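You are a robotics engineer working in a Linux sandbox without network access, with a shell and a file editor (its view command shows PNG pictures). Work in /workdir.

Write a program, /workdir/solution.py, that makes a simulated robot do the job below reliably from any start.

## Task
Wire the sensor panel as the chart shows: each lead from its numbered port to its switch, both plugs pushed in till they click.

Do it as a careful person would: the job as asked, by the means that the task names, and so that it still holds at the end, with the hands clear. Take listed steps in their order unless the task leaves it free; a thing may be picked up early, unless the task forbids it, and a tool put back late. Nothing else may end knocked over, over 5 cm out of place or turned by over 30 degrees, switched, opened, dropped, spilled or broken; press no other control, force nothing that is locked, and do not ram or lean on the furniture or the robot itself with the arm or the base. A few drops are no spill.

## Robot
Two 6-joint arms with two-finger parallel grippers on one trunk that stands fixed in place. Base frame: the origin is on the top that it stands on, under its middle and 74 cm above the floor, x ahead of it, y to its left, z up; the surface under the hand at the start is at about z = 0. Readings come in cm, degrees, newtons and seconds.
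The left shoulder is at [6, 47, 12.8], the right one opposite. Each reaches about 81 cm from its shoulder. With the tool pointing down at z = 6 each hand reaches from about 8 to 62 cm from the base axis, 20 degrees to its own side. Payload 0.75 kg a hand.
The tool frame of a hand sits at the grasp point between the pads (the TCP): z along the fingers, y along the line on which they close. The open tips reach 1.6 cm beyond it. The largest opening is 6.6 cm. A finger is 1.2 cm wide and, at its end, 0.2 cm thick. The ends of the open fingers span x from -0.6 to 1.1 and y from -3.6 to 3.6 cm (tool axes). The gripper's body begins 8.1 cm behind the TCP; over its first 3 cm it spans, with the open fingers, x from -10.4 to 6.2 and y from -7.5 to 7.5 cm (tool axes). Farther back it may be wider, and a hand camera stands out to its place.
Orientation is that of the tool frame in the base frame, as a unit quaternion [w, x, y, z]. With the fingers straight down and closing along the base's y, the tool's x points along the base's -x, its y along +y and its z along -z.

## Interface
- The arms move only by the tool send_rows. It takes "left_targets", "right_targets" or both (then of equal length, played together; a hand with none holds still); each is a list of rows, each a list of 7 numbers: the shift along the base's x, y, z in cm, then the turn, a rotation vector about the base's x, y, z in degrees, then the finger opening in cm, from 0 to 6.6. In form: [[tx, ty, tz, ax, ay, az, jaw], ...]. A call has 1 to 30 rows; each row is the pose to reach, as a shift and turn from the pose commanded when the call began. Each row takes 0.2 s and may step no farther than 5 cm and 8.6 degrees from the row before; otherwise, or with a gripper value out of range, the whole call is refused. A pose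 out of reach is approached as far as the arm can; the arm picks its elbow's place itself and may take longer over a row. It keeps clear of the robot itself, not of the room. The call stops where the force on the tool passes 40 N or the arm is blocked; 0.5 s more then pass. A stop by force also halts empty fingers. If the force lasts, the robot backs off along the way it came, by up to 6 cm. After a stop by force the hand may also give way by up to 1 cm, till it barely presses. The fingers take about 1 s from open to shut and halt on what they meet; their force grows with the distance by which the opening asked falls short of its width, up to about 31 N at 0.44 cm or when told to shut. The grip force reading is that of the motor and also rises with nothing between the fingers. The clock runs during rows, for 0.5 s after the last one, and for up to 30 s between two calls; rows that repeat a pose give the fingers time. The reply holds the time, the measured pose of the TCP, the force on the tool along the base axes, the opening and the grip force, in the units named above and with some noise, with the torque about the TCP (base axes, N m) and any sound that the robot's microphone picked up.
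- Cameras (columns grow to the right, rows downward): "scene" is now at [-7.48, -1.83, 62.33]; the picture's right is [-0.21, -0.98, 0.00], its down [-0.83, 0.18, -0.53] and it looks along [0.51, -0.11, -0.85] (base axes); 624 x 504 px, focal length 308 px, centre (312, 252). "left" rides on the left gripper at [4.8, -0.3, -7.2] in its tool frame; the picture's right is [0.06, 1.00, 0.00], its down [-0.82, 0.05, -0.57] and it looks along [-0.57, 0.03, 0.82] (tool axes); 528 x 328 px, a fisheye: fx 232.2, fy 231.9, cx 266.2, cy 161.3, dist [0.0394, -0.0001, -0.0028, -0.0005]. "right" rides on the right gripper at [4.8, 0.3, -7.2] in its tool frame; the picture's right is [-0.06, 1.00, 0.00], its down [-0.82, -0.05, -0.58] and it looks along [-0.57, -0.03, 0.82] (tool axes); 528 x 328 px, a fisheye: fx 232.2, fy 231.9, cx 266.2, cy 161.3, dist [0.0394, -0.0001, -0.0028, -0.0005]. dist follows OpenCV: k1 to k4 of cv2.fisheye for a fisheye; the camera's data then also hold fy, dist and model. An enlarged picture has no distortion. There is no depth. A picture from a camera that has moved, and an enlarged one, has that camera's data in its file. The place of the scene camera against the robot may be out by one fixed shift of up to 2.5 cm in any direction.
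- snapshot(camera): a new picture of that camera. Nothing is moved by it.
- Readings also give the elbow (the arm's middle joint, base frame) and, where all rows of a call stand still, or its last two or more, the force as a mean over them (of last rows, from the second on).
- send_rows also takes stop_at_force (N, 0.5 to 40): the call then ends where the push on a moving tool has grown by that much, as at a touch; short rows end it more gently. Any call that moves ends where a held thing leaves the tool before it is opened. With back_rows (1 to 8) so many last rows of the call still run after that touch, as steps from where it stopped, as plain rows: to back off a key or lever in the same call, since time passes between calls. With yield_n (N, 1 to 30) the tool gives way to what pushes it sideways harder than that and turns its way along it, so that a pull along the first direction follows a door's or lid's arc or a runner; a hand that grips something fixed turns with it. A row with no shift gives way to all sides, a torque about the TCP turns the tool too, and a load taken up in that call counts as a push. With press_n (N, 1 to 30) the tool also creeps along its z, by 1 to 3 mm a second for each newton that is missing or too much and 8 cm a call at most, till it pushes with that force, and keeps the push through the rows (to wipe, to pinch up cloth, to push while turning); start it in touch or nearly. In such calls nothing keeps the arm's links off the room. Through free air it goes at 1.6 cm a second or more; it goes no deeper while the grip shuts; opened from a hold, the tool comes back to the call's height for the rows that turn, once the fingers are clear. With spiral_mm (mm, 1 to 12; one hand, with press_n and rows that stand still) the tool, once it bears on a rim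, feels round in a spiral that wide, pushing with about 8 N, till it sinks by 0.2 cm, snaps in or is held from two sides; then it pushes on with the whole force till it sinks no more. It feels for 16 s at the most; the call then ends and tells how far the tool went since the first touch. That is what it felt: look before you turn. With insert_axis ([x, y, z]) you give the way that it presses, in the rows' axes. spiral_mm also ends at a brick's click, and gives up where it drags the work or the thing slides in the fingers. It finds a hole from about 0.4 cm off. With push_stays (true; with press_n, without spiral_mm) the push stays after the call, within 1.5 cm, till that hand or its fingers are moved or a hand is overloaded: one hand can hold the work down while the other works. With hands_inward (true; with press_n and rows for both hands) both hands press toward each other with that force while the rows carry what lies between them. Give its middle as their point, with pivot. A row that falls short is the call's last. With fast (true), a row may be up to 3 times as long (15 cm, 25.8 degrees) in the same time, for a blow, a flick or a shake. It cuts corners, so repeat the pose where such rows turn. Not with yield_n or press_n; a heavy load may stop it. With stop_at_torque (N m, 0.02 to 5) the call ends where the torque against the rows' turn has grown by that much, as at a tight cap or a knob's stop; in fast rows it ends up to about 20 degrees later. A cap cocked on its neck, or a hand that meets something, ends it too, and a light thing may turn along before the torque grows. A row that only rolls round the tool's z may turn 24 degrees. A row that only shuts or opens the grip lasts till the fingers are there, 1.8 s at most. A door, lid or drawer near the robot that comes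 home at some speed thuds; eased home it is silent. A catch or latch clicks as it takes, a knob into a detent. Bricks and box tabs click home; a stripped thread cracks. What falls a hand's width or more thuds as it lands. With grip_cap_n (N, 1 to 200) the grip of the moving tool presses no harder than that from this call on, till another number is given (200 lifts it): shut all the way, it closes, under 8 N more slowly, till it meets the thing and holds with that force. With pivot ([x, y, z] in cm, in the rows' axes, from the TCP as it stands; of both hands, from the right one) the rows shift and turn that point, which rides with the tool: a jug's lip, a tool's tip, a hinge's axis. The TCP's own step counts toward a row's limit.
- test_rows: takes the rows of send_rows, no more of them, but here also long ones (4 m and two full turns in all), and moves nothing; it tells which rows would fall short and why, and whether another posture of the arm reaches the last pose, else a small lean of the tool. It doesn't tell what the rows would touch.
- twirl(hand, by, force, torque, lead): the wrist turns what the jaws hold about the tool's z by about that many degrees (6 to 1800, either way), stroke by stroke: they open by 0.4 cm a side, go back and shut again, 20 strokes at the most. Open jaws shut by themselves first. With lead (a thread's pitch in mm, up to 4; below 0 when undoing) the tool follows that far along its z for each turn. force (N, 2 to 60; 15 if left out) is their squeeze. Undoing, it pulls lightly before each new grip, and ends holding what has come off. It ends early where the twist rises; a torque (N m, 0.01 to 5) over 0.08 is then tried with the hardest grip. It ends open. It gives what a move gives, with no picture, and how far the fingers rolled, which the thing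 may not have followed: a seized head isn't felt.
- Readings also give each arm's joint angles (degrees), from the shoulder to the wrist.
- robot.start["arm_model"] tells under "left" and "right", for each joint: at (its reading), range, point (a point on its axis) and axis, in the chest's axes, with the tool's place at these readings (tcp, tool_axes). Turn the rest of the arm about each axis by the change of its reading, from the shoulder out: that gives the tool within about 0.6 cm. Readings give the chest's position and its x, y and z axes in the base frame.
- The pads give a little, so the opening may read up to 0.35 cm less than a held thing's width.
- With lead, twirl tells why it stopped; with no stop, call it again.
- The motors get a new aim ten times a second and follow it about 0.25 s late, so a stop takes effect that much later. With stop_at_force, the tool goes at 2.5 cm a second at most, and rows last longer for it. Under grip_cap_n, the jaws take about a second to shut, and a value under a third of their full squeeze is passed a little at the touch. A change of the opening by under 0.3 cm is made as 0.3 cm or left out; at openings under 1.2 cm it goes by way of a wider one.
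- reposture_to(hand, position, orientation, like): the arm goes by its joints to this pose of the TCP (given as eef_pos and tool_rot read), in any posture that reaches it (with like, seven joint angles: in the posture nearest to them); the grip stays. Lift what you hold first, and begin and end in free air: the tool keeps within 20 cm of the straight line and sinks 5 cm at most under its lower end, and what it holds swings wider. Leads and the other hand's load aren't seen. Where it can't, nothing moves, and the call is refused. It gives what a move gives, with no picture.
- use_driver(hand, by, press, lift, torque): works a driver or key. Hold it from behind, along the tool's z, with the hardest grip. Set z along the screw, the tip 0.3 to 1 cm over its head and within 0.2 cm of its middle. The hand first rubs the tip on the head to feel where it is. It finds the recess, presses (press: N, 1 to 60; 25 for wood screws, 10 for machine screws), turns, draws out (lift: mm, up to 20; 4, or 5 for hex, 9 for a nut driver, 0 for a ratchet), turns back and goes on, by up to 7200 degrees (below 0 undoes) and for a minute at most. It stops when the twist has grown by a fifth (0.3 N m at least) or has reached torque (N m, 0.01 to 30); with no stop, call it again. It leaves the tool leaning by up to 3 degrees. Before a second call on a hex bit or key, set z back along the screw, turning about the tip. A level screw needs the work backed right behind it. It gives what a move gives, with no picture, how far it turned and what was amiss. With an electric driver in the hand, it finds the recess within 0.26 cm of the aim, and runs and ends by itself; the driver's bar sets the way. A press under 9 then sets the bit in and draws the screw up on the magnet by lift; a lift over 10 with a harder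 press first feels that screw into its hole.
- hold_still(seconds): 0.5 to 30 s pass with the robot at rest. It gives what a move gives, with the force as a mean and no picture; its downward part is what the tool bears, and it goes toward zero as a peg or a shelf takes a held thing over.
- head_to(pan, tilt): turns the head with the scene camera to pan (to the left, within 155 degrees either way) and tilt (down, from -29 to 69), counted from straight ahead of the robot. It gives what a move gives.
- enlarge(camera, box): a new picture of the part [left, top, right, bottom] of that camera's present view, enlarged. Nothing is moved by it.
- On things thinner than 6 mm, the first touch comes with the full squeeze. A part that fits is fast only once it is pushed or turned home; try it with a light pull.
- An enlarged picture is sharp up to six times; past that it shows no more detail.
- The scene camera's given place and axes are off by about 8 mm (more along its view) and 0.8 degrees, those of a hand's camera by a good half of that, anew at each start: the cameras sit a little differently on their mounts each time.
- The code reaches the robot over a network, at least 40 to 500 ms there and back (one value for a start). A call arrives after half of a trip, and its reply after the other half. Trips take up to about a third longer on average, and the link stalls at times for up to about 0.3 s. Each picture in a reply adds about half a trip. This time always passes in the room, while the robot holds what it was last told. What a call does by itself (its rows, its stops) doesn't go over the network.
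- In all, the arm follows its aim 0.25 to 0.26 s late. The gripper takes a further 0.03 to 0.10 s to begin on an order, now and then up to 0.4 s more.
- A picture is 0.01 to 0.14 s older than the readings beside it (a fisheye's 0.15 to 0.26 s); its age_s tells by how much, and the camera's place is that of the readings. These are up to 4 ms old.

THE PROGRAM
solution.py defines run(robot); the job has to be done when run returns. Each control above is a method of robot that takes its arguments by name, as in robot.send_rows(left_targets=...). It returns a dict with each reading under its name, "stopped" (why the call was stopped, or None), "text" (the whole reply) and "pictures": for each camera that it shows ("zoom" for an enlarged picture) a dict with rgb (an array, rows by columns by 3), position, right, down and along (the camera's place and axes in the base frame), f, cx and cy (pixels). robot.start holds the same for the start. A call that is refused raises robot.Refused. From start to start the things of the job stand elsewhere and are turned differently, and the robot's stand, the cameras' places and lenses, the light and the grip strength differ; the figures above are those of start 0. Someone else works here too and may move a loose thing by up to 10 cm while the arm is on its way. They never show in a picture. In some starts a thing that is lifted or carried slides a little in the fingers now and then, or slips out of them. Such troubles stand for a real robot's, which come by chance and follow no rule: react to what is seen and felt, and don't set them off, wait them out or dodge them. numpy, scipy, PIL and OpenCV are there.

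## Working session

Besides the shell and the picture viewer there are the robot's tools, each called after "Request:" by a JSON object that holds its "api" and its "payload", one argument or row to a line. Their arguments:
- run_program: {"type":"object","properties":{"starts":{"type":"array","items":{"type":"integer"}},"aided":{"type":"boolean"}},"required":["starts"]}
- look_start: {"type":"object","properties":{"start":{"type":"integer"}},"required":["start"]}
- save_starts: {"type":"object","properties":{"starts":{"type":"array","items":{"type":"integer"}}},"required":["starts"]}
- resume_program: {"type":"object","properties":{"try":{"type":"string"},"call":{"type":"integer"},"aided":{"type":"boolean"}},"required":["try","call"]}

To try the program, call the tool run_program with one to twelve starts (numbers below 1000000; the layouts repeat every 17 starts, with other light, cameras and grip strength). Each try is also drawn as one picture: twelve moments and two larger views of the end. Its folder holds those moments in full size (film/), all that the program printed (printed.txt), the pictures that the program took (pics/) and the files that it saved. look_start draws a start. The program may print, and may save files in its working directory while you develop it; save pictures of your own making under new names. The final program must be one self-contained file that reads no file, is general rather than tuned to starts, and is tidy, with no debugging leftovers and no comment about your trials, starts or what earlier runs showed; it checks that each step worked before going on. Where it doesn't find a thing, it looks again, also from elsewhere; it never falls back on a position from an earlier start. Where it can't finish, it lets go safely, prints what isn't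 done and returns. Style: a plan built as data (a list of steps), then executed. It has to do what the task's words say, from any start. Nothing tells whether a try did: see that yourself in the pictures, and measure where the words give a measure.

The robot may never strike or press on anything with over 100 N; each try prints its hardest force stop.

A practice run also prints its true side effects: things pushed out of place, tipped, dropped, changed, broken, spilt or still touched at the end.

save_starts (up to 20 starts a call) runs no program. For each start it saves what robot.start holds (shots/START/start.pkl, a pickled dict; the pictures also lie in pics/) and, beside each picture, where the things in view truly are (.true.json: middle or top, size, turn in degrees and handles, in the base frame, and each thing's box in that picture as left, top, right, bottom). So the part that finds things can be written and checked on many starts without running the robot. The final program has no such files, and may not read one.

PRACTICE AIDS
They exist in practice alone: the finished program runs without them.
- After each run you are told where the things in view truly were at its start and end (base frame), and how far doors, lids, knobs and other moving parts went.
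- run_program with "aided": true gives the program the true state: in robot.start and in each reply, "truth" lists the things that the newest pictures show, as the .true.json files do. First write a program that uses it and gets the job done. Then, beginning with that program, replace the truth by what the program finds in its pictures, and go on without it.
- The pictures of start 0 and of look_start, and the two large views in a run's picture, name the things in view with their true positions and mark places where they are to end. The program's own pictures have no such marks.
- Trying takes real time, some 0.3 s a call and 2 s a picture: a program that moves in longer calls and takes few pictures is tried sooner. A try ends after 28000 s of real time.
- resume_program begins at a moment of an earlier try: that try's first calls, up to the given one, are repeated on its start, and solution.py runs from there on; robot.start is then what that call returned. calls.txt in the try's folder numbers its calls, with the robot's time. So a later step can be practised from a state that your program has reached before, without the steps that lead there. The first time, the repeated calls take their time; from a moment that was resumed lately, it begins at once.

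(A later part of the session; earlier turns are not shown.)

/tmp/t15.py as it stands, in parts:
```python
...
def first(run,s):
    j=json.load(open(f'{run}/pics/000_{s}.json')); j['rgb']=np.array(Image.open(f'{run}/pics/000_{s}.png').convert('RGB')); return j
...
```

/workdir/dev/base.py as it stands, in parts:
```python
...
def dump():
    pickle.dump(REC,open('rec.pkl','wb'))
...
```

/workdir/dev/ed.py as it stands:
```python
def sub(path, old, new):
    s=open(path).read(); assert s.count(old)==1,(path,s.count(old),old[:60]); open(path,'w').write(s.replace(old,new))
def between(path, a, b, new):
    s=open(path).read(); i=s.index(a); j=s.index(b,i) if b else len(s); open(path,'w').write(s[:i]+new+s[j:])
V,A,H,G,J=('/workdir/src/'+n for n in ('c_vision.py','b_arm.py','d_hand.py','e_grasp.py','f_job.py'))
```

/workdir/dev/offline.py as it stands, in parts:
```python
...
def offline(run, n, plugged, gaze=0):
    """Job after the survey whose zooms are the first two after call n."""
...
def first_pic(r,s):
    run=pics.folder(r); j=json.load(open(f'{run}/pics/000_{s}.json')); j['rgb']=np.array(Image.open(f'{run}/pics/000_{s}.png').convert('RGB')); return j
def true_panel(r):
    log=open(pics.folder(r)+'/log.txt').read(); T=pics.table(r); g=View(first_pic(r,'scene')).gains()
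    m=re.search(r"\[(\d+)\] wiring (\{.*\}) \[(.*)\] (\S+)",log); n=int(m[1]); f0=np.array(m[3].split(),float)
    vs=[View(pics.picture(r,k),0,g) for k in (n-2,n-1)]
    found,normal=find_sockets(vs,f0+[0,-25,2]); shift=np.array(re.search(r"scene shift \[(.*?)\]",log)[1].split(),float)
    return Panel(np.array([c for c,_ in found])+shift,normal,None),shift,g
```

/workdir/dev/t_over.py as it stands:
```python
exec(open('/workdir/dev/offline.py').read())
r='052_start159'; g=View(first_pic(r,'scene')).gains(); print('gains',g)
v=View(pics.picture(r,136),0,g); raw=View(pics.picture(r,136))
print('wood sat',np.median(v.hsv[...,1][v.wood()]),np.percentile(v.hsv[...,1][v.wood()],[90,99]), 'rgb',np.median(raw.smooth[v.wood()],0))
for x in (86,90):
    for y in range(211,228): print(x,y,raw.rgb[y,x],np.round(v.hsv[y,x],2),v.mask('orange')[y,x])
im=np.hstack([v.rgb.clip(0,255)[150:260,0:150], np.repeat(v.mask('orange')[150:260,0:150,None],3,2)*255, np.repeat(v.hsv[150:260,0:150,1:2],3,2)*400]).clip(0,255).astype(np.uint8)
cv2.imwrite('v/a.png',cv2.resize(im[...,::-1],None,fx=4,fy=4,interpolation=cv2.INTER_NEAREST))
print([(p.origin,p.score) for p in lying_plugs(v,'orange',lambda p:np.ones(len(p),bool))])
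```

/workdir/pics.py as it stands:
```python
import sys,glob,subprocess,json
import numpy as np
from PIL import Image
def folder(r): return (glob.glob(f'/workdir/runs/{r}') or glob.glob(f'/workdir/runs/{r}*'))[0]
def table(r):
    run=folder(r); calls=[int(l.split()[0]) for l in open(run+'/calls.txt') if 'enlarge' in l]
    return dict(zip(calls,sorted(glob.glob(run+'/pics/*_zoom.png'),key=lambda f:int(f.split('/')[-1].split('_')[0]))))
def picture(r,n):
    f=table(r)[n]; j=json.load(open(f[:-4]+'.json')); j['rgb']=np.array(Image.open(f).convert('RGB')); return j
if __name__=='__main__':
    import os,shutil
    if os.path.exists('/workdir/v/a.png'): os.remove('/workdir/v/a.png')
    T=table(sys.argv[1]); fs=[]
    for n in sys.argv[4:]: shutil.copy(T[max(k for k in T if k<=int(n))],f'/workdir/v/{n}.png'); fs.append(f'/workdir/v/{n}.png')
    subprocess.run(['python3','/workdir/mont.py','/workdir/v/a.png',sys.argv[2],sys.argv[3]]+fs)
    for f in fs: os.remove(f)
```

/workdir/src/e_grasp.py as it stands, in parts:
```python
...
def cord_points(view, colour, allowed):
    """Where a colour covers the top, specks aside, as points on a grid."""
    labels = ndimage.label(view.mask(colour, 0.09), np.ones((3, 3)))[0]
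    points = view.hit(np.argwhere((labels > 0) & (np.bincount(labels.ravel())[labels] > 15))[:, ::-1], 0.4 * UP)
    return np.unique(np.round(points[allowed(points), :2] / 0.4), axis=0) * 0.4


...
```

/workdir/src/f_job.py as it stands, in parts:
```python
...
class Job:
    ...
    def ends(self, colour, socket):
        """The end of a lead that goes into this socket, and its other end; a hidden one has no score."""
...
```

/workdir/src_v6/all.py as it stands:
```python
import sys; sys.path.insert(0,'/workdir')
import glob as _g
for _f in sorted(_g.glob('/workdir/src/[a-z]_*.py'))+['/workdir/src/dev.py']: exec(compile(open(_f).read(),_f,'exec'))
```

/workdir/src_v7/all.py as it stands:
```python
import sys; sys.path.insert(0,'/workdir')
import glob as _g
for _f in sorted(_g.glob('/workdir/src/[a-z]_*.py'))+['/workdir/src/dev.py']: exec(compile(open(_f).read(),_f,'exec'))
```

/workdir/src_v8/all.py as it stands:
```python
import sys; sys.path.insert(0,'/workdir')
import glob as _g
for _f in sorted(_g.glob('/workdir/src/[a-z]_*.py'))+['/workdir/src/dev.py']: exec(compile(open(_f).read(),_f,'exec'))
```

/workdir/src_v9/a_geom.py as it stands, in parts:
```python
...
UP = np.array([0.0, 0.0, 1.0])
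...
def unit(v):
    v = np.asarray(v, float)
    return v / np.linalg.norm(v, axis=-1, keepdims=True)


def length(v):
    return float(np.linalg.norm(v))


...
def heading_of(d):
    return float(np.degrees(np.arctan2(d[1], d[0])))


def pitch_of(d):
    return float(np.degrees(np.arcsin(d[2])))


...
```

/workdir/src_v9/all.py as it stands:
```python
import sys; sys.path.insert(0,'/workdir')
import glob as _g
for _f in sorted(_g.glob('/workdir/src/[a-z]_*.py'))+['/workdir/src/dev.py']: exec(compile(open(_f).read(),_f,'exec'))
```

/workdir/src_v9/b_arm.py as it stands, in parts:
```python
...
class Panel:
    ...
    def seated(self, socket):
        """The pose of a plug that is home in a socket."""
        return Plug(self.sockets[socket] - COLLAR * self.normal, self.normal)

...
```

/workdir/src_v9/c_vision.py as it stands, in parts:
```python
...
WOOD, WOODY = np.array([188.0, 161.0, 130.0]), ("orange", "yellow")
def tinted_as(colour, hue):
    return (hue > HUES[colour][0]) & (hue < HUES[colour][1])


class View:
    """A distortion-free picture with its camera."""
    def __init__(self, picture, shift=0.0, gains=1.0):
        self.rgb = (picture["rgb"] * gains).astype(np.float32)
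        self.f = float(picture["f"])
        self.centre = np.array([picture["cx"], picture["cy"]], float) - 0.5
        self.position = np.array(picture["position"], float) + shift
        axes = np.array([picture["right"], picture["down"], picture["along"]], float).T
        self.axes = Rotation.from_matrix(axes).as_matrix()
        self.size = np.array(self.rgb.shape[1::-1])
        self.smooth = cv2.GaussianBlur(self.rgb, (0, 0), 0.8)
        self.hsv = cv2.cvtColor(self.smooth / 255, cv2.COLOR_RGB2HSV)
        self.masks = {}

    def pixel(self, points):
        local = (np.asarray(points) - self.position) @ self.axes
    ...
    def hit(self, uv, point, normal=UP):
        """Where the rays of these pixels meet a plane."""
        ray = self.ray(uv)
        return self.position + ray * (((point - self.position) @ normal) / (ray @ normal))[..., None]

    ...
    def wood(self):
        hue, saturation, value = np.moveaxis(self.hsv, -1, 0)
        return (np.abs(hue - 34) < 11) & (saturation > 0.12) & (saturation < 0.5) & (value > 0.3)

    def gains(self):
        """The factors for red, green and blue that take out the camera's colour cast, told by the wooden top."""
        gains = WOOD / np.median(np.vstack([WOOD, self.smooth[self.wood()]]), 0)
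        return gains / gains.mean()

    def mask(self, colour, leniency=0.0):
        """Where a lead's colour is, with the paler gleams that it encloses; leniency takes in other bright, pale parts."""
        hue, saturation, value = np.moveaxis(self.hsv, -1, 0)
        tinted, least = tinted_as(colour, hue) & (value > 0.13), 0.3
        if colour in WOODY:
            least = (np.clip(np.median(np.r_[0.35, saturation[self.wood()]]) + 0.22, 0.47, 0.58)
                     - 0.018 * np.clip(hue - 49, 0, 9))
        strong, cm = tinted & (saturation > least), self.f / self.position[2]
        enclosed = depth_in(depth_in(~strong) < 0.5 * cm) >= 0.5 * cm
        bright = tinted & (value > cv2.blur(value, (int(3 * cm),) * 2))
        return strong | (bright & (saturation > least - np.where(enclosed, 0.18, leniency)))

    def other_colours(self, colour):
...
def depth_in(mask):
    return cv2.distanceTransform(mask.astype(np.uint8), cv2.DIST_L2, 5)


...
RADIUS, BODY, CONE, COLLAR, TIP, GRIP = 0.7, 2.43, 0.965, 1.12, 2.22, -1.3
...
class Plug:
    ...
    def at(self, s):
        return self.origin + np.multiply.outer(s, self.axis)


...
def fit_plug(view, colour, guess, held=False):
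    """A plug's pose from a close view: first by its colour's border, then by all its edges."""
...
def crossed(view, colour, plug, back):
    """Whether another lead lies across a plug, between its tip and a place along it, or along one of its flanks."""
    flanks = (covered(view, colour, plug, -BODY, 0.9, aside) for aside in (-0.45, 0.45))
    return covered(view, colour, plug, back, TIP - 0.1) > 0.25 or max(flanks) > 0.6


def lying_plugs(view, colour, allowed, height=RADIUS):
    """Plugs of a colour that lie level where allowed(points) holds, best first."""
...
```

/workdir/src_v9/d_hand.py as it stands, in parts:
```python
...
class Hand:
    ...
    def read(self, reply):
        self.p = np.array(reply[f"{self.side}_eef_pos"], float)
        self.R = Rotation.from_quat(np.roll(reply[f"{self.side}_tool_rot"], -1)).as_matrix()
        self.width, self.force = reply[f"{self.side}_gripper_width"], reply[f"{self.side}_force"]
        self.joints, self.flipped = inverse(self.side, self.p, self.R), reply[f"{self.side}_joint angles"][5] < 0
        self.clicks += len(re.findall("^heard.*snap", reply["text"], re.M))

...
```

View /workdir/v/a.png

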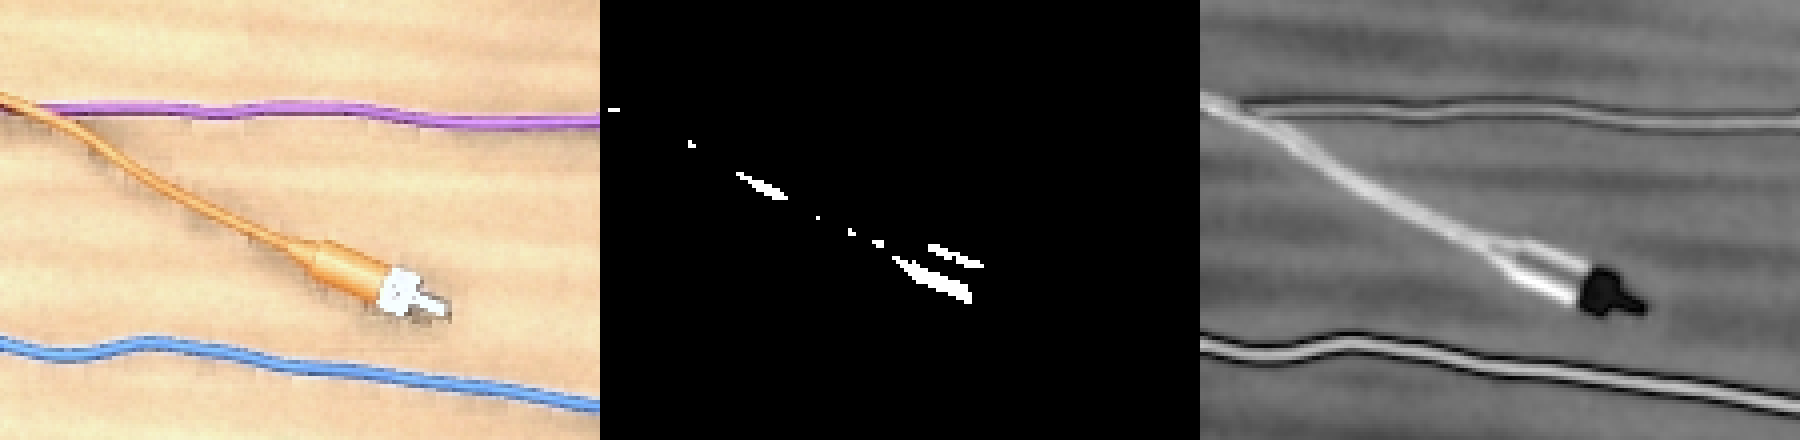

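```bash
cd /workdir && cat > dev/t_surv.py <<'EOF'
# first survey of every run: scores of the plugs and cord coverage
exec(open('/workdir/dev/offline.py').read())
import os,sys
from multiprocessing import Pool
if not os.path.exists('data/first.pkl') or 'collect' in sys.argv:
    D={}
    for d in sorted(glob.glob('runs/0[3-9]*')):
        r=os.path.basename(d); s=int(r.split('start')[1])
        if s in D or not os.path.exists(d+'/pics/000_scene.png') or not os.path.exists(d+'/calls.txt'): continue
        T=pics.table(r); J={n:json.load(open(f[:-4]+'.json')) for n,f in list(T.items())[:25]}
        wide=[n for n,j in J.items() if j['position'][2]>45 and j['f']<900]
        pairs=[(a,a+1) for a in wide if a+1 in wide]
        if pairs: D[s]=(r,pairs[0])
    pickle.dump(D,open('data/first.pkl','wb'))
D=pickle.load(open('data/first.pkl','rb'))
def one(s):
    r,pair=D[s]; g=View(first_pic(r,'scene')).gains(); vs=[View(pics.picture(r,n),0,g) for n in pair]; out={}
    raw=View(pics.picture(r,pair[0])); out['red']=float(np.median(raw.smooth[raw.wood()][:,0])); out['sat']=float(np.median(vs[0].hsv[...,1][vs[0].wood()]))
    ym=vs[0].mask('yellow'); from scipy import ndimage as nd
    lab,n=nd.label(cv2.morphologyEx(ym.astype(np.uint8),cv2.MORPH_OPEN,np.ones((9,9)))); big=np.argmax(np.bincount(lab.ravel())[1:])+1
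    front=vs[0].hit(np.argwhere(lab==big)[:,::-1],2.2*UP)[:,0].min()
    ok=lambda p:(p[:,0]<front-0.3)&(p[:,0]>2)&(np.abs(p[:,1])<52)&(np.hypot(p[:,0],np.abs(p[:,1])-47)>10)
    for c in ('orange','yellow'):
        found=sorted([p for v in vs for p in lying_plugs(v,c,ok)],key=lambda p:-p.score); ends=[]
        for p in found:
            if all(length(p.at(GRIP)-e.at(GRIP))>2 for e in ends): ends.append(p)
        pts=np.unique(np.vstack([cord_points(v,c,ok) for v in vs]),axis=0)
        sc=[e.score for e in ends]+[0,0,0]
        if len(ends)>1 and len(pts):
            a,b=ends[0].at(GRIP)[:2],ends[1].at(GRIP)[:2]; u=unit(b-a); t=(pts-a)@u; off=np.abs((pts-a)@[u[1],-u[0]])
            near=(off<7)&(t>-4)&(t<length(b-a)+4); cov=len(np.unique(np.round(t[near&(t>0)&(t<length(b-a))])))/(length(b-a)+1); stray=int((~near).sum())
        else: cov,stray,near=0,0,np.zeros(1)
        out[c]=(sc[0],sc[1],sc[2],cov,stray,int(near.sum()))
    return out
if __name__=='__main__':
    with Pool(2) as P: R=dict(zip(D,P.map(one,list(D))))
    pickle.dump(R,open(f'data/{sys.argv[1]}.pkl','wb'))
    print(len(R),'red pct',np.percentile([o['red'] for o in R.values()],[0,5,25,50,75,90,95,100]))
    for c in ('orange','yellow'):
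        A=np.array([o[c] for o in R.values()]); print(c,'second score',np.percentile(A[:,1],[0,2,5,25,50]).round(2),'third',np.percentile(A[:,2],[50,95,100]).round(2),'cov',np.percentile(A[:,3],[0,2,5,25,50]).round(2),'stray',np.percentile(A[:,4],[50,75,95,100]),'n',np.percentile(A[:,5],[5,50,95,100]))
        for s,o in sorted(R.items(),key=lambda x:x[1][c][1])[:6]: print('   ',s,round(o['red']),round(o['sat'],2),np.round(o[c],2))
    print('brightest',[(s,round(o['red']),round(o['orange'][1],2),round(o['orange'][3],2),round(o['yellow'][1],2)) for s,o in sorted(R.items(),key=lambda x:-x[1]['red'])[:14]])
EOF
time python3 dev/t_surv.py old collect
```

```text
129 red pct [123.48 161.39 174.3  188.94 204.77 220.72 229.01 253.48]
orange second score [0.   0.88 0.93 0.96 0.97] third [0.5  0.55 0.63] cov [0.   0.95 0.95 0.98 0.99] stray [ 0.  0.  0. 28.] n [324.  369.  433.4 453. ]
    42 176 0.32 [1. 0. 0. 0. 0. 0.]
    159 253 0.29 [  0.96   0.59   0.     0.98   0.   286.  ]
    184 243 0.3 [  0.98   0.84   0.49   0.99   0.   329.  ]
    1006 222 0.33 [  0.97   0.92   0.49   0.96  28.   374.  ]
    43 228 0.32 [  0.97   0.92   0.     1.01  12.   324.  ]
    52 183 0.31 [  0.97   0.93   0.54   0.99   0.   436.  ]
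yellow second score [0.   0.93 0.97 0.98 0.99] third [0.47 0.57 0.68] cov [0.   0.94 0.96 0.99 1.  ] stray [ 0.   0.  16.6 28. ] n [288.4 335.  366.6 387. ]
    42 176 0.32 [0 0 0 0 0 0]
    162 224 0.3 [  0.91   0.85   0.     1.     0.   274.  ]
    1023 219 0.31 [  0.94   0.87   0.     1.     0.   246.  ]
    1018 164 0.32 [  0.98   0.97   0.46   0.99   0.   383.  ]
    1016 165 0.3 [  0.97   0.97   0.56   0.99  11.   385.  ]
    52 183 0.31 [  0.98   0.97   0.51   0.99   0.   375.  ]
brightest [(39, 253, 0.94, 0.97, 0.97), (159, 253, 0.59, 0.98, 0.97), (184, 243, 0.84, 0.99, 1.0), (103, 238, 0.94, 0.99, 0.99), (30, 236, 0.97, 0.97, 0.99), (1012, 231, 0.99, 1.0, 0.99), (1001, 229, 0.96, 0.99, 0.98), (43, 228, 0.92, 1.01, 0.99), (71, 227, 0.96, 0.97, 0.99), (38, 224, 0.96, 0.95, 0.99), (162, 224, 0.93, 1.0, 0.85), (1006, 222, 0.92, 0.96, 0.98), (54, 221, 0.95, 0.98, 0.99), (91, 221, 0.96, 1.0, 0.98)]
real	0m14.223s
user	0m21.900s
sys	0m1.577s
```

Request:
{"api": "save_starts", "payload": {
  "starts": [200,201,202,203,204,205,206,207,208,209,210,211,212,213,214,215,216,217,218,219]
}}

```text
shots/200: start.pkl, pics/000_scene.true.json, pics/000_right.true.json, pics/000_left.true.json
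shots/201: start.pkl, pics/000_scene.true.json, pics/000_right.true.json, pics/000_left.true.json
shots/202: start.pkl, pics/000_scene.true.json, pics/000_right.true.json, pics/000_left.true.json
shots/203: start.pkl, pics/000_scene.true.json, pics/000_right.true.json, pics/000_left.true.json
shots/204: start.pkl, pics/000_scene.true.json, pics/000_right.true.json, pics/000_left.true.json
shots/205: start.pkl, pics/000_scene.true.json, pics/000_right.true.json, pics/000_left.true.json
shots/206: start.pkl, pics/000_scene.true.json, pics/000_right.true.json, pics/000_left.true.json
shots/207: start.pkl, pics/000_scene.true.json, pics/000_right.true.json, pics/000_left.true.json
shots/208: start.pkl, pics/000_scene.true.json, pics/000_right.true.json, pics/000_left.true.json
shots/209: start.pkl, pics/000_scene.true.json, pics/000_right.true.json, pics/000_left.true.json
shots/210: start.pkl, pics/000_scene.true.json, pics/000_right.true.json, pics/000_left.true.json
shots/211: start.pkl, pics/000_scene.true.json, pics/000_right.true.json, pics/000_left.true.json
shots/212: start.pkl, pics/000_scene.true.json, pics/000_right.true.json, pics/000_left.true.json
shots/213: start.pkl, pics/000_scene.true.json, pics/000_right.true.json, pics/000_left.true.json
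shots/214: start.pkl, pics/000_scene.true.json, pics/000_right.true.json, pics/000_left.true.json
shots/215: start.pkl, pics/000_scene.true.json, pics/000_right.true.json, pics/000_left.true.json
shots/216: start.pkl, pics/000_scene.true.json, pics/000_right.true.json, pics/000_left.true.json
shots/217: start.pkl, pics/000_scene.true.json, pics/000_right.true.json, pics/000_left.true.json
shots/218: start.pkl, pics/000_scene.true.json, pics/000_right.true.json, pics/000_left.true.json
shots/219: start.pkl, pics/000_scene.true.json, pics/000_right.true.json, pics/000_left.true.json
```

```bash
cd /workdir && python3 - <<'EOF'
exec(open('dev/ed.py').read())
sub(V,"""        self.masks = {}

    def pixel""","""        self.glare, self.masks = picture["rgb"].max(-1) > 245, {}

    def pixel""")
sub(V,"""        tinted, least = tinted_as(colour, hue) & (value > 0.13), 0.3
        if colour in WOODY:
            least = (np.clip(np.median(np.r_[0.35, saturation[self.wood()]]) + 0.22, 0.47, 0.58)
                     - 0.018 * np.clip(hue - 49, 0, 9))
        strong, cm = tinted & (saturation > least), self.f / self.position[2]
        enclosed = depth_in(depth_in(~strong) < 0.5 * cm) >= 0.5 * cm
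        bright = tinted & (value > cv2.blur(value, (int(3 * cm),) * 2))
        return strong | (bright & (saturation > least - np.where(enclosed, 0.18, leniency)))
""","""        tinted, least, cm = tinted_as(colour, hue) & (value > 0.13), 0.3, self.f / self.position[2]
        if colour in WOODY:
            least = (np.clip(np.median(np.r_[0.35, saturation[self.wood()]]) + 0.22, 0.47, 0.58)
                     - np.maximum(0.018 * np.clip(hue - 49, 0, 9), 0.08 * self.glare))
        strong = tinted & (saturation > least)
        enclosed = depth_in(depth_in(~strong) < 0.5 * cm) >= 0.5 * cm
        bright = tinted & (value > cv2.blur(value, (int(3 * cm),) * 2))
        return strong | (enclosed & self.glare) | (bright & (saturation > least - np.where(enclosed, 0.18, leniency)))
""")
EOF
python3 dev/t_surv.py new; python3 dev/t_over.py | tail -1
```

```text
129 red pct [123.48 161.39 174.3  188.94 204.77 220.72 229.01 253.48]
orange second score [0.   0.92 0.93 0.96 0.98] third [0.5  0.55 0.63] cov [0.   0.95 0.95 0.98 0.99] stray [ 0.   0.   5.2 32. ] n [334.6 369.  433.8 453. ]
    42 176 0.32 [1. 0. 0. 0. 0. 0.]
    1006 222 0.33 [  0.98   0.92   0.49   0.96  28.   377.  ]
    159 253 0.29 [  0.97   0.92   0.     0.99  26.   359.  ]
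    52 183 0.31 [  0.97   0.93   0.54   0.99   0.   436.  ]
    105 164 0.29 [  0.98   0.93   0.42   0.97   0.   372.  ]
    1017 191 0.3 [  0.97   0.93   0.     1.     0.   324.  ]
yellow second score [0.   0.93 0.97 0.98 0.99] third [0.47 0.57 0.68] cov [0.   0.96 0.97 0.99 1.  ] stray [ 0.   0.  16.6 28. ] n [296.4 335.  366.6 387. ]
    42 176 0.32 [0 0 0 0 0 0]
    1023 219 0.31 [  0.94   0.87   0.     1.     0.   248.  ]
    162 224 0.3 [  0.95   0.88   0.     1.     0.   280.  ]
    1018 164 0.32 [  0.98   0.97   0.46   0.99   0.   383.  ]
    1016 165 0.3 [  0.97   0.97   0.56   0.99  11.   385.  ]
    52 183 0.31 [  0.98   0.97   0.51   0.99   0.   375.  ]
brightest [(39, 253, 0.98, 0.97, 0.98), (159, 253, 0.92, 0.99, 0.97), (184, 243, 0.98, 0.98, 1.0), (103, 238, 0.94, 0.99, 0.99), (30, 236, 0.97, 0.99, 0.99), (1012, 231, 0.99, 1.0, 0.99), (1001, 229, 0.97, 0.99, 0.98), (43, 228, 0.99, 1.0, 0.99), (71, 227, 0.96, 0.97, 0.99), (38, 224, 0.98, 0.95, 0.99), (162, 224, 0.98, 1.0, 0.88), (1006, 222, 0.92, 0.96, 0.98), (54, 221, 0.95, 0.98, 0.99), (91, 221, 0.96, 1.0, 0.98)]
[(array([20.35, -4.07,  0.7 ]), 0.9349037272178704), (array([ 50.3 , -25.31,   0.7 ]), 0.5130058101414693), (array([ 45.28, -22.18,   0.7 ]), 0.47241433826988793), (array([ 41.35, -18.2 ,   0.7 ]), 0.4429007892720123)]
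```

View /workdir/v/a.png

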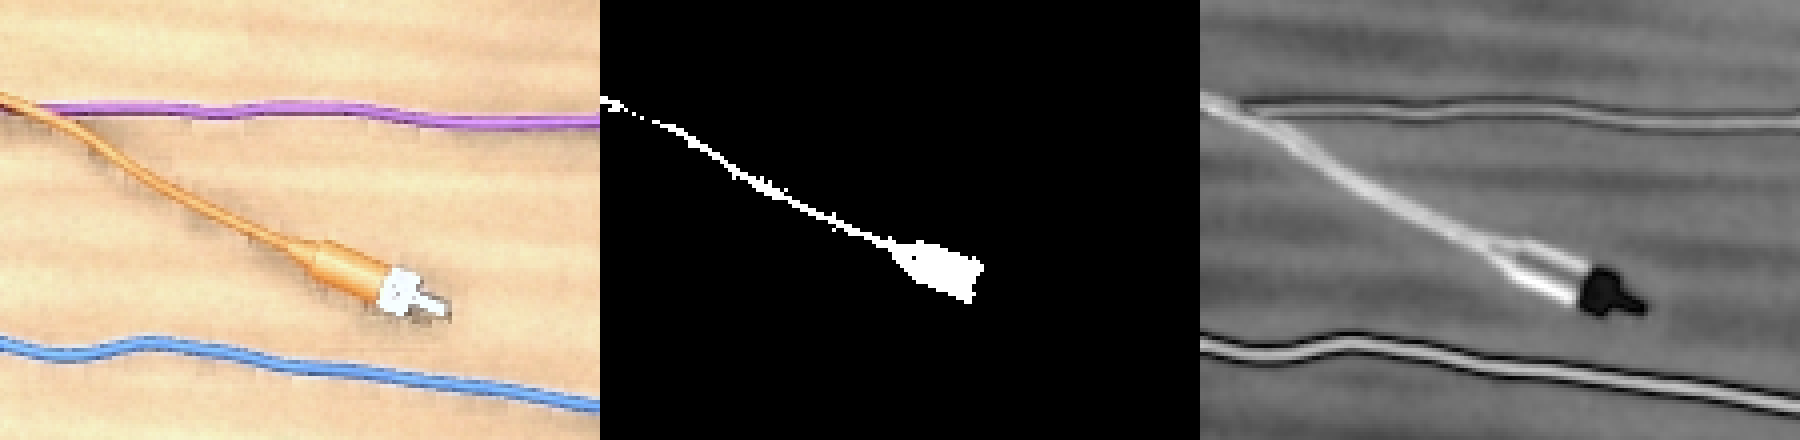

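```bash
cd /workdir && python3 - <<'EOF'
exec(open('dev/ed.py').read())
sub(V,"""                     - np.maximum(0.018 * np.clip(hue - 49, 0, 9), 0.08 * self.glare))
        strong = tinted & (saturation > least)
""","""                     - 0.018 * np.clip(hue - 49, 0, 9))
        strong = tinted & (saturation > least - 0.08 * (self.glare & (colour == "orange")))
""")
EOF
python3 dev/t_surv.py new | grep -v '^    '; python3 - <<'EOF'
import pickle
a,b=(pickle.load(open(f'/workdir/data/{n}.pkl','rb')) for n in ('old','new'))
for c in ('orange','yellow'):
    print(c,[(s,a[s][c][4],b[s][c][4]) for s in a if a[s][c][4]!=b[s][c][4]],[(s,round(a[s][c][1],2),round(b[s][c][1],2)) for s in a if abs(a[s][c][1]-b[s][c][1])>0.02])
EOF
cat > dev/t_hand.py <<'EOF'
# refit logged hover pictures with the present code: t_hand.py NAME
exec(open('/workdir/dev/offline.py').read())
import os,sys
from multiprocessing import Pool
def one(r):
    log=open(f'runs/{r}/log.txt').read(); out=[]; T=pics.table(r); G={}
    for m in re.finditer(r"\] pick (\w+) (\w+) .*\n(?:.*\*\*.*\n)*\[(\d+)\]    seen \[(.*?)\] (\S+) (\S+) (\S+) (\S+) shift",log):
        c,side,n=m[1],m[2],int(m[3]); o=np.array(m[4].split(),float)
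        if n not in T: continue
        pic=pics.picture(r,n); gl=(pic['rgb'].max(-1)>245).mean()
        if gl<0.004 or o[2]>3: continue
        if side not in G: G[side]=View(first_pic(r,side)).gains()
        v=View(pic,0,G[side]); f=lying_plugs(v,c,lambda p:np.linalg.norm(p[:,:2]-o[:2],axis=1)<4.5)
        s=fit_plug(v,c,f[0]) if f else None
        out.append(((r,n,c),gl,f[0].score if f else 0,s.score if s else 0,s.origin if s else o,crossed(v,c,s,-BODY-CONE) if s else None))
    return out
if __name__=='__main__':
    rs=[os.path.basename(d) for d in sorted(glob.glob('runs/04[0-7]*')+glob.glob('runs/052*')) if os.path.exists(d+'/log.txt') and os.path.exists(d+'/pics/000_left.png')]
    with Pool(2) as P: R={x[0]:x[1:] for o in P.map(one,rs) for x in o}
    pickle.dump(R,open(f'data/h_{sys.argv[1]}.pkl','wb')); print(len(R))
EOF
time python3 dev/t_hand.py new; cp src/c_vision.py /tmp/c_new.py; cp src_v9/c_vision.py src/; python3 dev/t_hand.py old; cp /tmp/c_new.py src/c_vision.py
python3 - <<'EOF'
import pickle,numpy as np
a,b=(pickle.load(open(f'/workdir/data/h_{n}.pkl','rb')) for n in ('old','new'))
print('mean',np.mean([[a[k][1],b[k][1],a[k][2],b[k][2]] for k in a],0))
for k in a:
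    d=np.linalg.norm(a[k][3]-b[k][3])
    if abs(a[k][1]-b[k][1])>0.06 or abs(a[k][2]-b[k][2])>0.08 or d>0.3 or a[k][4]!=b[k][4]: print(k,np.round([a[k][0],a[k][1],b[k][1],a[k][2],b[k][2],d],2),a[k][4],b[k][4])
EOF
```

```text
129 red pct [123.48 161.39 174.3  188.94 204.77 220.72 229.01 253.48]
orange second score [0.   0.92 0.93 0.96 0.98] third [0.5  0.55 0.63] cov [0.   0.95 0.95 0.98 0.99] stray [ 0.  0.  0. 28.] n [324.  369.  433.4 453. ]
yellow second score [0.   0.93 0.97 0.98 0.99] third [0.47 0.57 0.68] cov [0.   0.94 0.96 0.99 1.  ] stray [ 0.   0.  16.6 28. ] n [288.4 335.  366.6 387. ]
brightest [(39, 253, 0.98, 0.97, 0.97), (159, 253, 0.92, 0.99, 0.97), (184, 243, 0.98, 0.98, 1.0), (103, 238, 0.94, 0.99, 0.99), (30, 236, 0.97, 0.97, 0.99), (1012, 231, 0.99, 1.0, 0.99), (1001, 229, 0.97, 0.99, 0.98), (43, 228, 0.99, 1.0, 0.99), (71, 227, 0.96, 0.97, 0.99), (38, 224, 0.98, 0.95, 0.99), (162, 224, 0.98, 1.0, 0.85), (1006, 222, 0.92, 0.96, 0.98), (54, 221, 0.95, 0.98, 0.99), (91, 221, 0.96, 1.0, 0.98)]
orange [] [(43, 0.92, 0.99), (39, 0.94, 0.98), (159, 0.59, 0.92), (162, 0.93, 0.98), (184, 0.84, 0.98)]
yellow [] []
292
292
mean [0.99113784 0.99177855 0.7953768  0.79543085]
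('052_start153', 343, 'orange') [0.31 0.85 0.96 0.82 0.83 0.  ] False False
real	0m32.108s
user	0m57.052s
sys	0m1.481s
```

```bash
cd /workdir && python3 - <<'EOF'
import re,glob,os
for d in sorted(glob.glob('runs/04*')+glob.glob('runs/052*')):
    if not os.path.exists(d+'/log.txt') or '162' in d: continue
    L=open(d+'/log.txt').read().split('\n')
    for i,l in enumerate(L):
        m=re.search(r'\] pick .* gap (\S+)',l)
        if m and abs(float(m[1])-2.4)<0.06:
            out=[]
            for k in L[i+1:i+90]:
                if re.search(r'\] ==',k): break
                if re.search(r'seen|shut|!!|insert|held.* w |True$',k) and 'place' not in k: out.append(re.sub(r'\s+',' ',k.split(']',1)[1])[:78])
            held=[o for o in out if 'held [' in o][:1]
            print(d[5:],l[:50],'|',' |'.join([o for o in out if 'held [' not in o][:7]+held)[:430])
EOF
```

```text
040_start103 [877] pick orange left 0 28 0 0.9 gap 2.4 |  seen [42.76 22.04 5.25] 2 -2 1.0 0.79 shift [ 0.29 -0.15 0. ] | seen [42.87 22.11 5.19] 2 -2 0.83 | shut 1.3 [-0.08 0. -0.01] | insert orange 1 left 0 | push 10 [ 1.14 0.02 -0.01] [ 0.38 -0.23 -0.79] True | held [-0.97 -0.06 1.73] [-0.87 -0.01 0.49] 0.72 w 1.3
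040_start48 [737] pick purple right 0 22 -8 5.7 gap 2.4 |  seen [33.54 -9.53 2.73] 77 33 0.65 0.34 shift [ 2. 0.05 -0. ] | !! the purple plug has moved
041_start32 [743] pick purple right 0 28 0 0.9 gap 2.4 |  seen [ 43.21 -31.78 5.83] 2 1 0.87 0.75 shift [ 0.9 -0.34 0. ] | seen [ 43.09 -31.66 5.51] 3 0 0.79 | shut 1.3 [-0.12 0.17 0.09] | insert purple 9 right 0 | push 10 [0.96 0.01 0. ] [-0.51 -0.22 0.64] True | held [-0.76 0.05 1.77] [-0.87 0.02 0.49] 0.67 w 1.3
043_start65 [549] pick green right 0 28 0 0.9 gap 2.4 |  seen [ 32.67 -22.26 5.1 ] -2 0 1.0 0.8 shift [0.27 0.23 0. ] | seen [ 32.75 -22.22 5.08] -2 0 0.76 | shut 1.29 [ 0.01 -0.09 -0.12] | insert green 7 right 0 | push 12 [ 1.08 -0.04 0.03] [-0.34 -0.52 0.68] True | held [-0.87 0.03 1.57] [-0.84 0.02 0.54] 0.64 w 1.29
044_start77 [730] pick blue right 0 22 8 6.2 gap 2.4 |  seen [32.05 -7.2 5.52] -4 5 0.84 0.82 shift [-0.05 0.97 0. ] | seen [31.87 -7.19 5.28] -4 4 0.81 | shut 1.29 [-0.02 -0.11 -0.02] | insert blue 6 right 0 | push 10 [ 1.07 -0.01 0.02] [-0.57 -0.9 0.54] True | held [-1.28 0.06 1.76] [-0.92 0. 0.39] 0.73 w 1.29
044_start77 [969] pick purple left 0 22 -8 9.1 gap 2.4 |  seen [32.27 -5.73 5.42] 3 1 0.89 0.8 shift [ 0.16 -1.1 0. ] | seen [32.44 -5.64 5.29] 3 1 0.76 | shut 1.29 [-0.03 0.17 0.17] | insert purple 5 left 0 | push 12 [ 1.12 -0.04 0.09] [ 0.04 -1.09 -0.12] True | held [-1.3 -0.09 2.34] [-0.85 -0.04 0.53] 0.6 w 1.33
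046_start90 [700] pick green right 0 28 0 0.9 gap 2.4 |  seen [ 43.23 -12.47 5.37] 0 0 1.0 0.83 shift [-0.38 -1.67 0. ] | seen [ 43.16 -12.4 5.29] 0 -1 0.77 | shut 1.31 [-0.18 0.04 -0.1 ] | insert green 7 right 0 | push 10 [ 1.08 0.02 -0.01] [-0.56 -0.38 0.7 ] True | held [-0.61 0.08 1.36] [-0.88 -0. 0.47] 0.67 w 1.31
047_start97 [592] pick purple right -10 28 -8 4.7 gap 2.4 |  seen [42.48 -5.02 4.91] -1 1 0.9 0.77 shift [-0.1 0.55 -0. ] | seen [42.62 -5.11 4.8 ] -1 0 0.79 | shut 1.37 [-0.17 0.09 0.03] | insert purple 5 right 0 | push 12 [1.14 0.04 0.24] [-0.63 -0.91 1.06] True | held [-1.48 0.1 2.4 ] [-0.83 0.08 0.55] 0.59 w 1.29
052_start159 [722] pick orange left 0 28 0 0.9 gap 2.4 |  seen [38.19 26.41 5.84] 2 5 1.0 0.75 shift [-0.06 0.08 0. ] | seen [38.03 26.28 5.58] 1 2 0.81 | shut 1.3 [-0.01 0.04 -0.04] | insert orange 1 left 0 | push 10 [ 0.99 -0.03 -0. ] [ 0.1 -0.4 -0.18] True | held [-0.44 -0. 1.91] [-0.73 0.01 0.68] 0.39 w 1.3
052_start159 [840] pick orange left 0 28 0 0.9 gap 2.4 |  seen [38.22 26.51 5.87] -1 4 1.0 0.75 shift [-0.04 0.23 0. ] | seen [38.02 26.36 5.58] -1 1 0.79 | shut 1.3 [-0.14 0.07 0.03] | !! stopped in row 5 (left hand): the held thing left the tool; the commanded 
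052_start159 [873] pick orange left 0 28 0 6.9 gap 2.4 |  seen [37.75 26.51 5.7 ] -1 8 1.0 0.74 shift [-0.5 0.25 0. ] | seen [37.45 26.32 5.45] -2 4 0.78 | shut 1.3 [-0.07 0.05 0.16] | insert orange 1 left 0 | push 10 [1.16 0.05 0.14] [ 0.41 -0.3 -0.17] True | held [-0.34 0.01 1.99] [-0.78 0.02 0.62] 0.35 w 1.3
052_start159 [933] pick orange left 0 28 0 0.9 gap 2.4 |  seen [38.19 26.51 5.98] -1 2 1.0 0.68 shift [-0.07 0.23 0. ] | seen [38.04 26.44 5.7 ] -1 -1 0.78 | shut 1.3 [0.08 0.11 0.05] | !! stopped in row 5 (left hand): the held thing left the tool; the commanded 
052_start159 [954] pick orange left 0 28 0 6.9 gap 2.4 |  seen [38.02 26.57 5.72] -3 2 1.0 0.75 shift [-0.24 0.34 0. ] | seen [37.89 26.51 5.58] -3 2 0.75 | shut 1.3 [0.01 0.05 0.09] | !! another lead came up with the orange plug | held [-0.36 -0.07 2.49] [-0.65 -0.02 0.76] 0.37 w 1.32
```

```bash
cd /workdir && cat > dev/t_yel.py <<'EOF'
exec(open('/workdir/dev/offline.py').read())
src=open('src/c_vision.py').read()
r='052_start162'; log=open(f'runs/{r}/log.txt').read()
for m in list(re.finditer(r"\] pick yellow (\w+) .*gap 2.4\n(?:.*\*\*.*\n)*\[(\d+)\]    seen \[(.*?)\] .* shift \[(.*?)\]",log))[:8]:
    side,n=m[1],int(m[2]); v=View(pics.picture(r,n),0,View(first_pic(r,side)).gains())
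    P,shift,g=true_panel(r); home=P.seated(4)
    f=lying_plugs(v,'yellow',lambda p:np.linalg.norm(p-home.at(GRIP),axis=1)<4.5,5.0)
    print(n,side,'home',home.origin.round(2),[(p.origin.round(1),round(heading_of(p.axis)),round(p.score,2)) for p in f])
    for d in ([0,0,0],[0,1.5,0],[0,-1.5,0],[1,0,0],[-1,0,0]):
        s=fit_plug(v,'yellow',Plug(home.origin+d,home.axis)); print('     ',d,s.origin.round(2),round(heading_of(s.axis)),round(pitch_of(s.axis)),round(s.score,2))
EOF
python3 dev/t_yel.py 2>&1 | head -26 | cut -c1-260
```

```text
805 left home [32.12  1.99  5.  ] [(array([29.8,  6. ,  5. ]), -167, 0.7), (array([33.4, -0.6,  5. ]), -30, 0.69), (array([34.5, -0.7,  5. ]), -101, 0.69), (array([28.4,  0.8,  5. ]), -145, 0.68)]
      [0, 0, 0] [31.94  1.59  4.76] 1 1 0.72
      [0, 1.5, 0] [30.85  2.68  6.43] 6 -22 0.3
      [0, -1.5, 0] [37.49  1.24  0.21] 9 -15 0.32
      [1, 0, 0] [33.03  1.5   5.36] -1 10 0.4
      [-1, 0, 0] [31.94  1.59  4.76] 1 1 0.72
818 right home [32.12  1.99  5.  ] [(array([28.3,  3.9,  5. ]), 160, 0.7), (array([32.1,  5.9,  5. ]), 93, 0.69), (array([29.9, -2. ,  5. ]), -168, 0.68), (array([32.5,  0.9,  5. ]), -58, 0.66)]
      [0, 0, 0] [34.19  1.52  3.84] -20 -13 0.32
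      [0, 1.5, 0] [31.48  3.27  5.36] -2 2 0.72
      [0, -1.5, 0] [31.92  1.17  4.86] -30 -40 0.28
      [1, 0, 0] [32.76  1.24  4.47] -23 -31 0.28
      [-1, 0, 0] [31.64  2.53  3.51] -29 17 0.28
831 left home [32.12  1.99  5.  ] [(array([29.8,  6. ,  5. ]), -167, 0.71), (array([34.8, -0.8,  5. ]), -97, 0.69), (array([33.5, -0.5,  5. ]), -28, 0.68), (array([28.4,  0.7,  5. ]), -145, 0.68)]
      [0, 0, 0] [31.94  1.5   5.25] 0 11 0.53
      [0, 1.5, 0] [33.08  3.21  4.75] 13 -12 0.25
      [0, -1.5, 0] [33.86  0.79  3.54] 10 -20 0.3
      [1, 0, 0] [33.22  1.52  5.26] -1 13 0.4
      [-1, 0, 0] [31.95  1.5   5.24] 0 11 0.52
846 right home [32.12  1.99  5.  ] [(array([31.1, -2.4,  5. ]), -99, 0.76), (array([28. ,  3.8,  5. ]), 169, 0.7), (array([32.2,  5.9,  5. ]), 93, 0.69), (array([32.9,  0.8,  5. ]), -76, 0.66)]
      [0, 0, 0] [34.72  2.76  2.17] 6 -33 0.38
      [0, 1.5, 0] [31.54  3.24  5.4 ] -2 3 0.71
      [0, -1.5, 0] [31.85  1.28  5.36] -18 -31 0.32
      [1, 0, 0] [34.77  2.79  2.53] 7 -27 0.35
      [-1, 0, 0] [31.14  3.25  5.37] -36 62 0.35
859 left home [32.12  1.99  5.  ] [(array([33.1, -0.6,  5. ]), -38, 0.71), (array([29.8,  5.9,  5. ]), -167, 0.7), (array([34.6, -0.8,  5. ]), -101, 0.69), (array([28.7,  2.2,  5. ]), 146, 0.64)]
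      [0, 0, 0] [31.72  1.4   5.91] -2 23 0.43
```

```bash
cd /workdir && cat > dev/t_yel.py <<'EOF'
exec(open('/workdir/dev/offline.py').read())
import time
r='052_start162'; log=open(f'runs/{r}/log.txt').read()
P,shift,g=true_panel(r); home=P.seated(4)
own=[np.array(eval(x)) for x in re.findall(r"array\((\[.*?\])\)",re.search(r"scene shift.*",log)[0])]; ps=dict(left=own[0]-shift,right=own[1]-shift); print(ps)
for m in list(re.finditer(r"\] pick yellow (\w+) .*gap 2.4\n(?:.*\*\*.*\n)*\[(\d+)\]    seen \[(.*?)\] .* shift \[(.*?)\]",log)):
    side,n=m[1],int(m[2]); v=View(pics.picture(r,n),0,View(first_pic(r,side)).gains()); t=time.time()
    F=[fit_plug(v,'yellow',Plug(home.at(b)+ps[side]+a*P.left,home.axis)) for a,b in product(np.arange(-1.2,1.3,0.4),(0,-0.7))]
    s=max(F,key=lambda p:p.score); print(n,side,s.origin.round(2),round(heading_of(s.axis)),round(pitch_of(s.axis)),round(s.score,2),sum(f.score>s.score-0.05 for f in F),round(time.time()-t,1))
EOF
python3 dev/t_yel.py 2>&1 | cut -c1-260
```

```text
{'left': array([ 0.06, -0.57,  0.14]), 'right': array([-0.07,  0.57,  0.21])}
805 left [31.94  1.59  4.76] 1 1 0.72 2 1.7
818 right [31.46  3.21  5.52] -3 4 0.72 3 1.8
831 left [31.94  1.57  4.75] 1 1 0.71 1 1.9
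846 right [31.53  3.25  5.39] -2 2 0.72 5 1.6
859 left [31.94  1.55  4.76] 1 1 0.72 1 2.0
872 right [31.38  3.33  5.38] -2 2 0.72 3 1.7
887 left [31.92  1.54  4.72] 1 1 0.72 4 1.8
904 right [31.48  3.22  5.38] -2 2 0.71 2 1.8
937 left [31.92  1.6   4.77] 1 1 0.73 3 1.7
950 right [31.49  3.24  5.36] -2 2 0.72 1 1.9
963 left [31.91  1.6   4.75] 1 1 0.73 1 2.0
978 right [31.49  3.25  5.42] -2 2 0.73 5 1.8
991 left [31.94  1.58  4.74] 1 1 0.72 1 1.9
1004 right [31.51  3.3   5.38] -2 2 0.72 3 1.8
1019 left [31.94  1.58  4.73] 1 1 0.72 4 1.6
1032 right [31.48  3.24  5.41] -2 2 0.73 2 1.9
```

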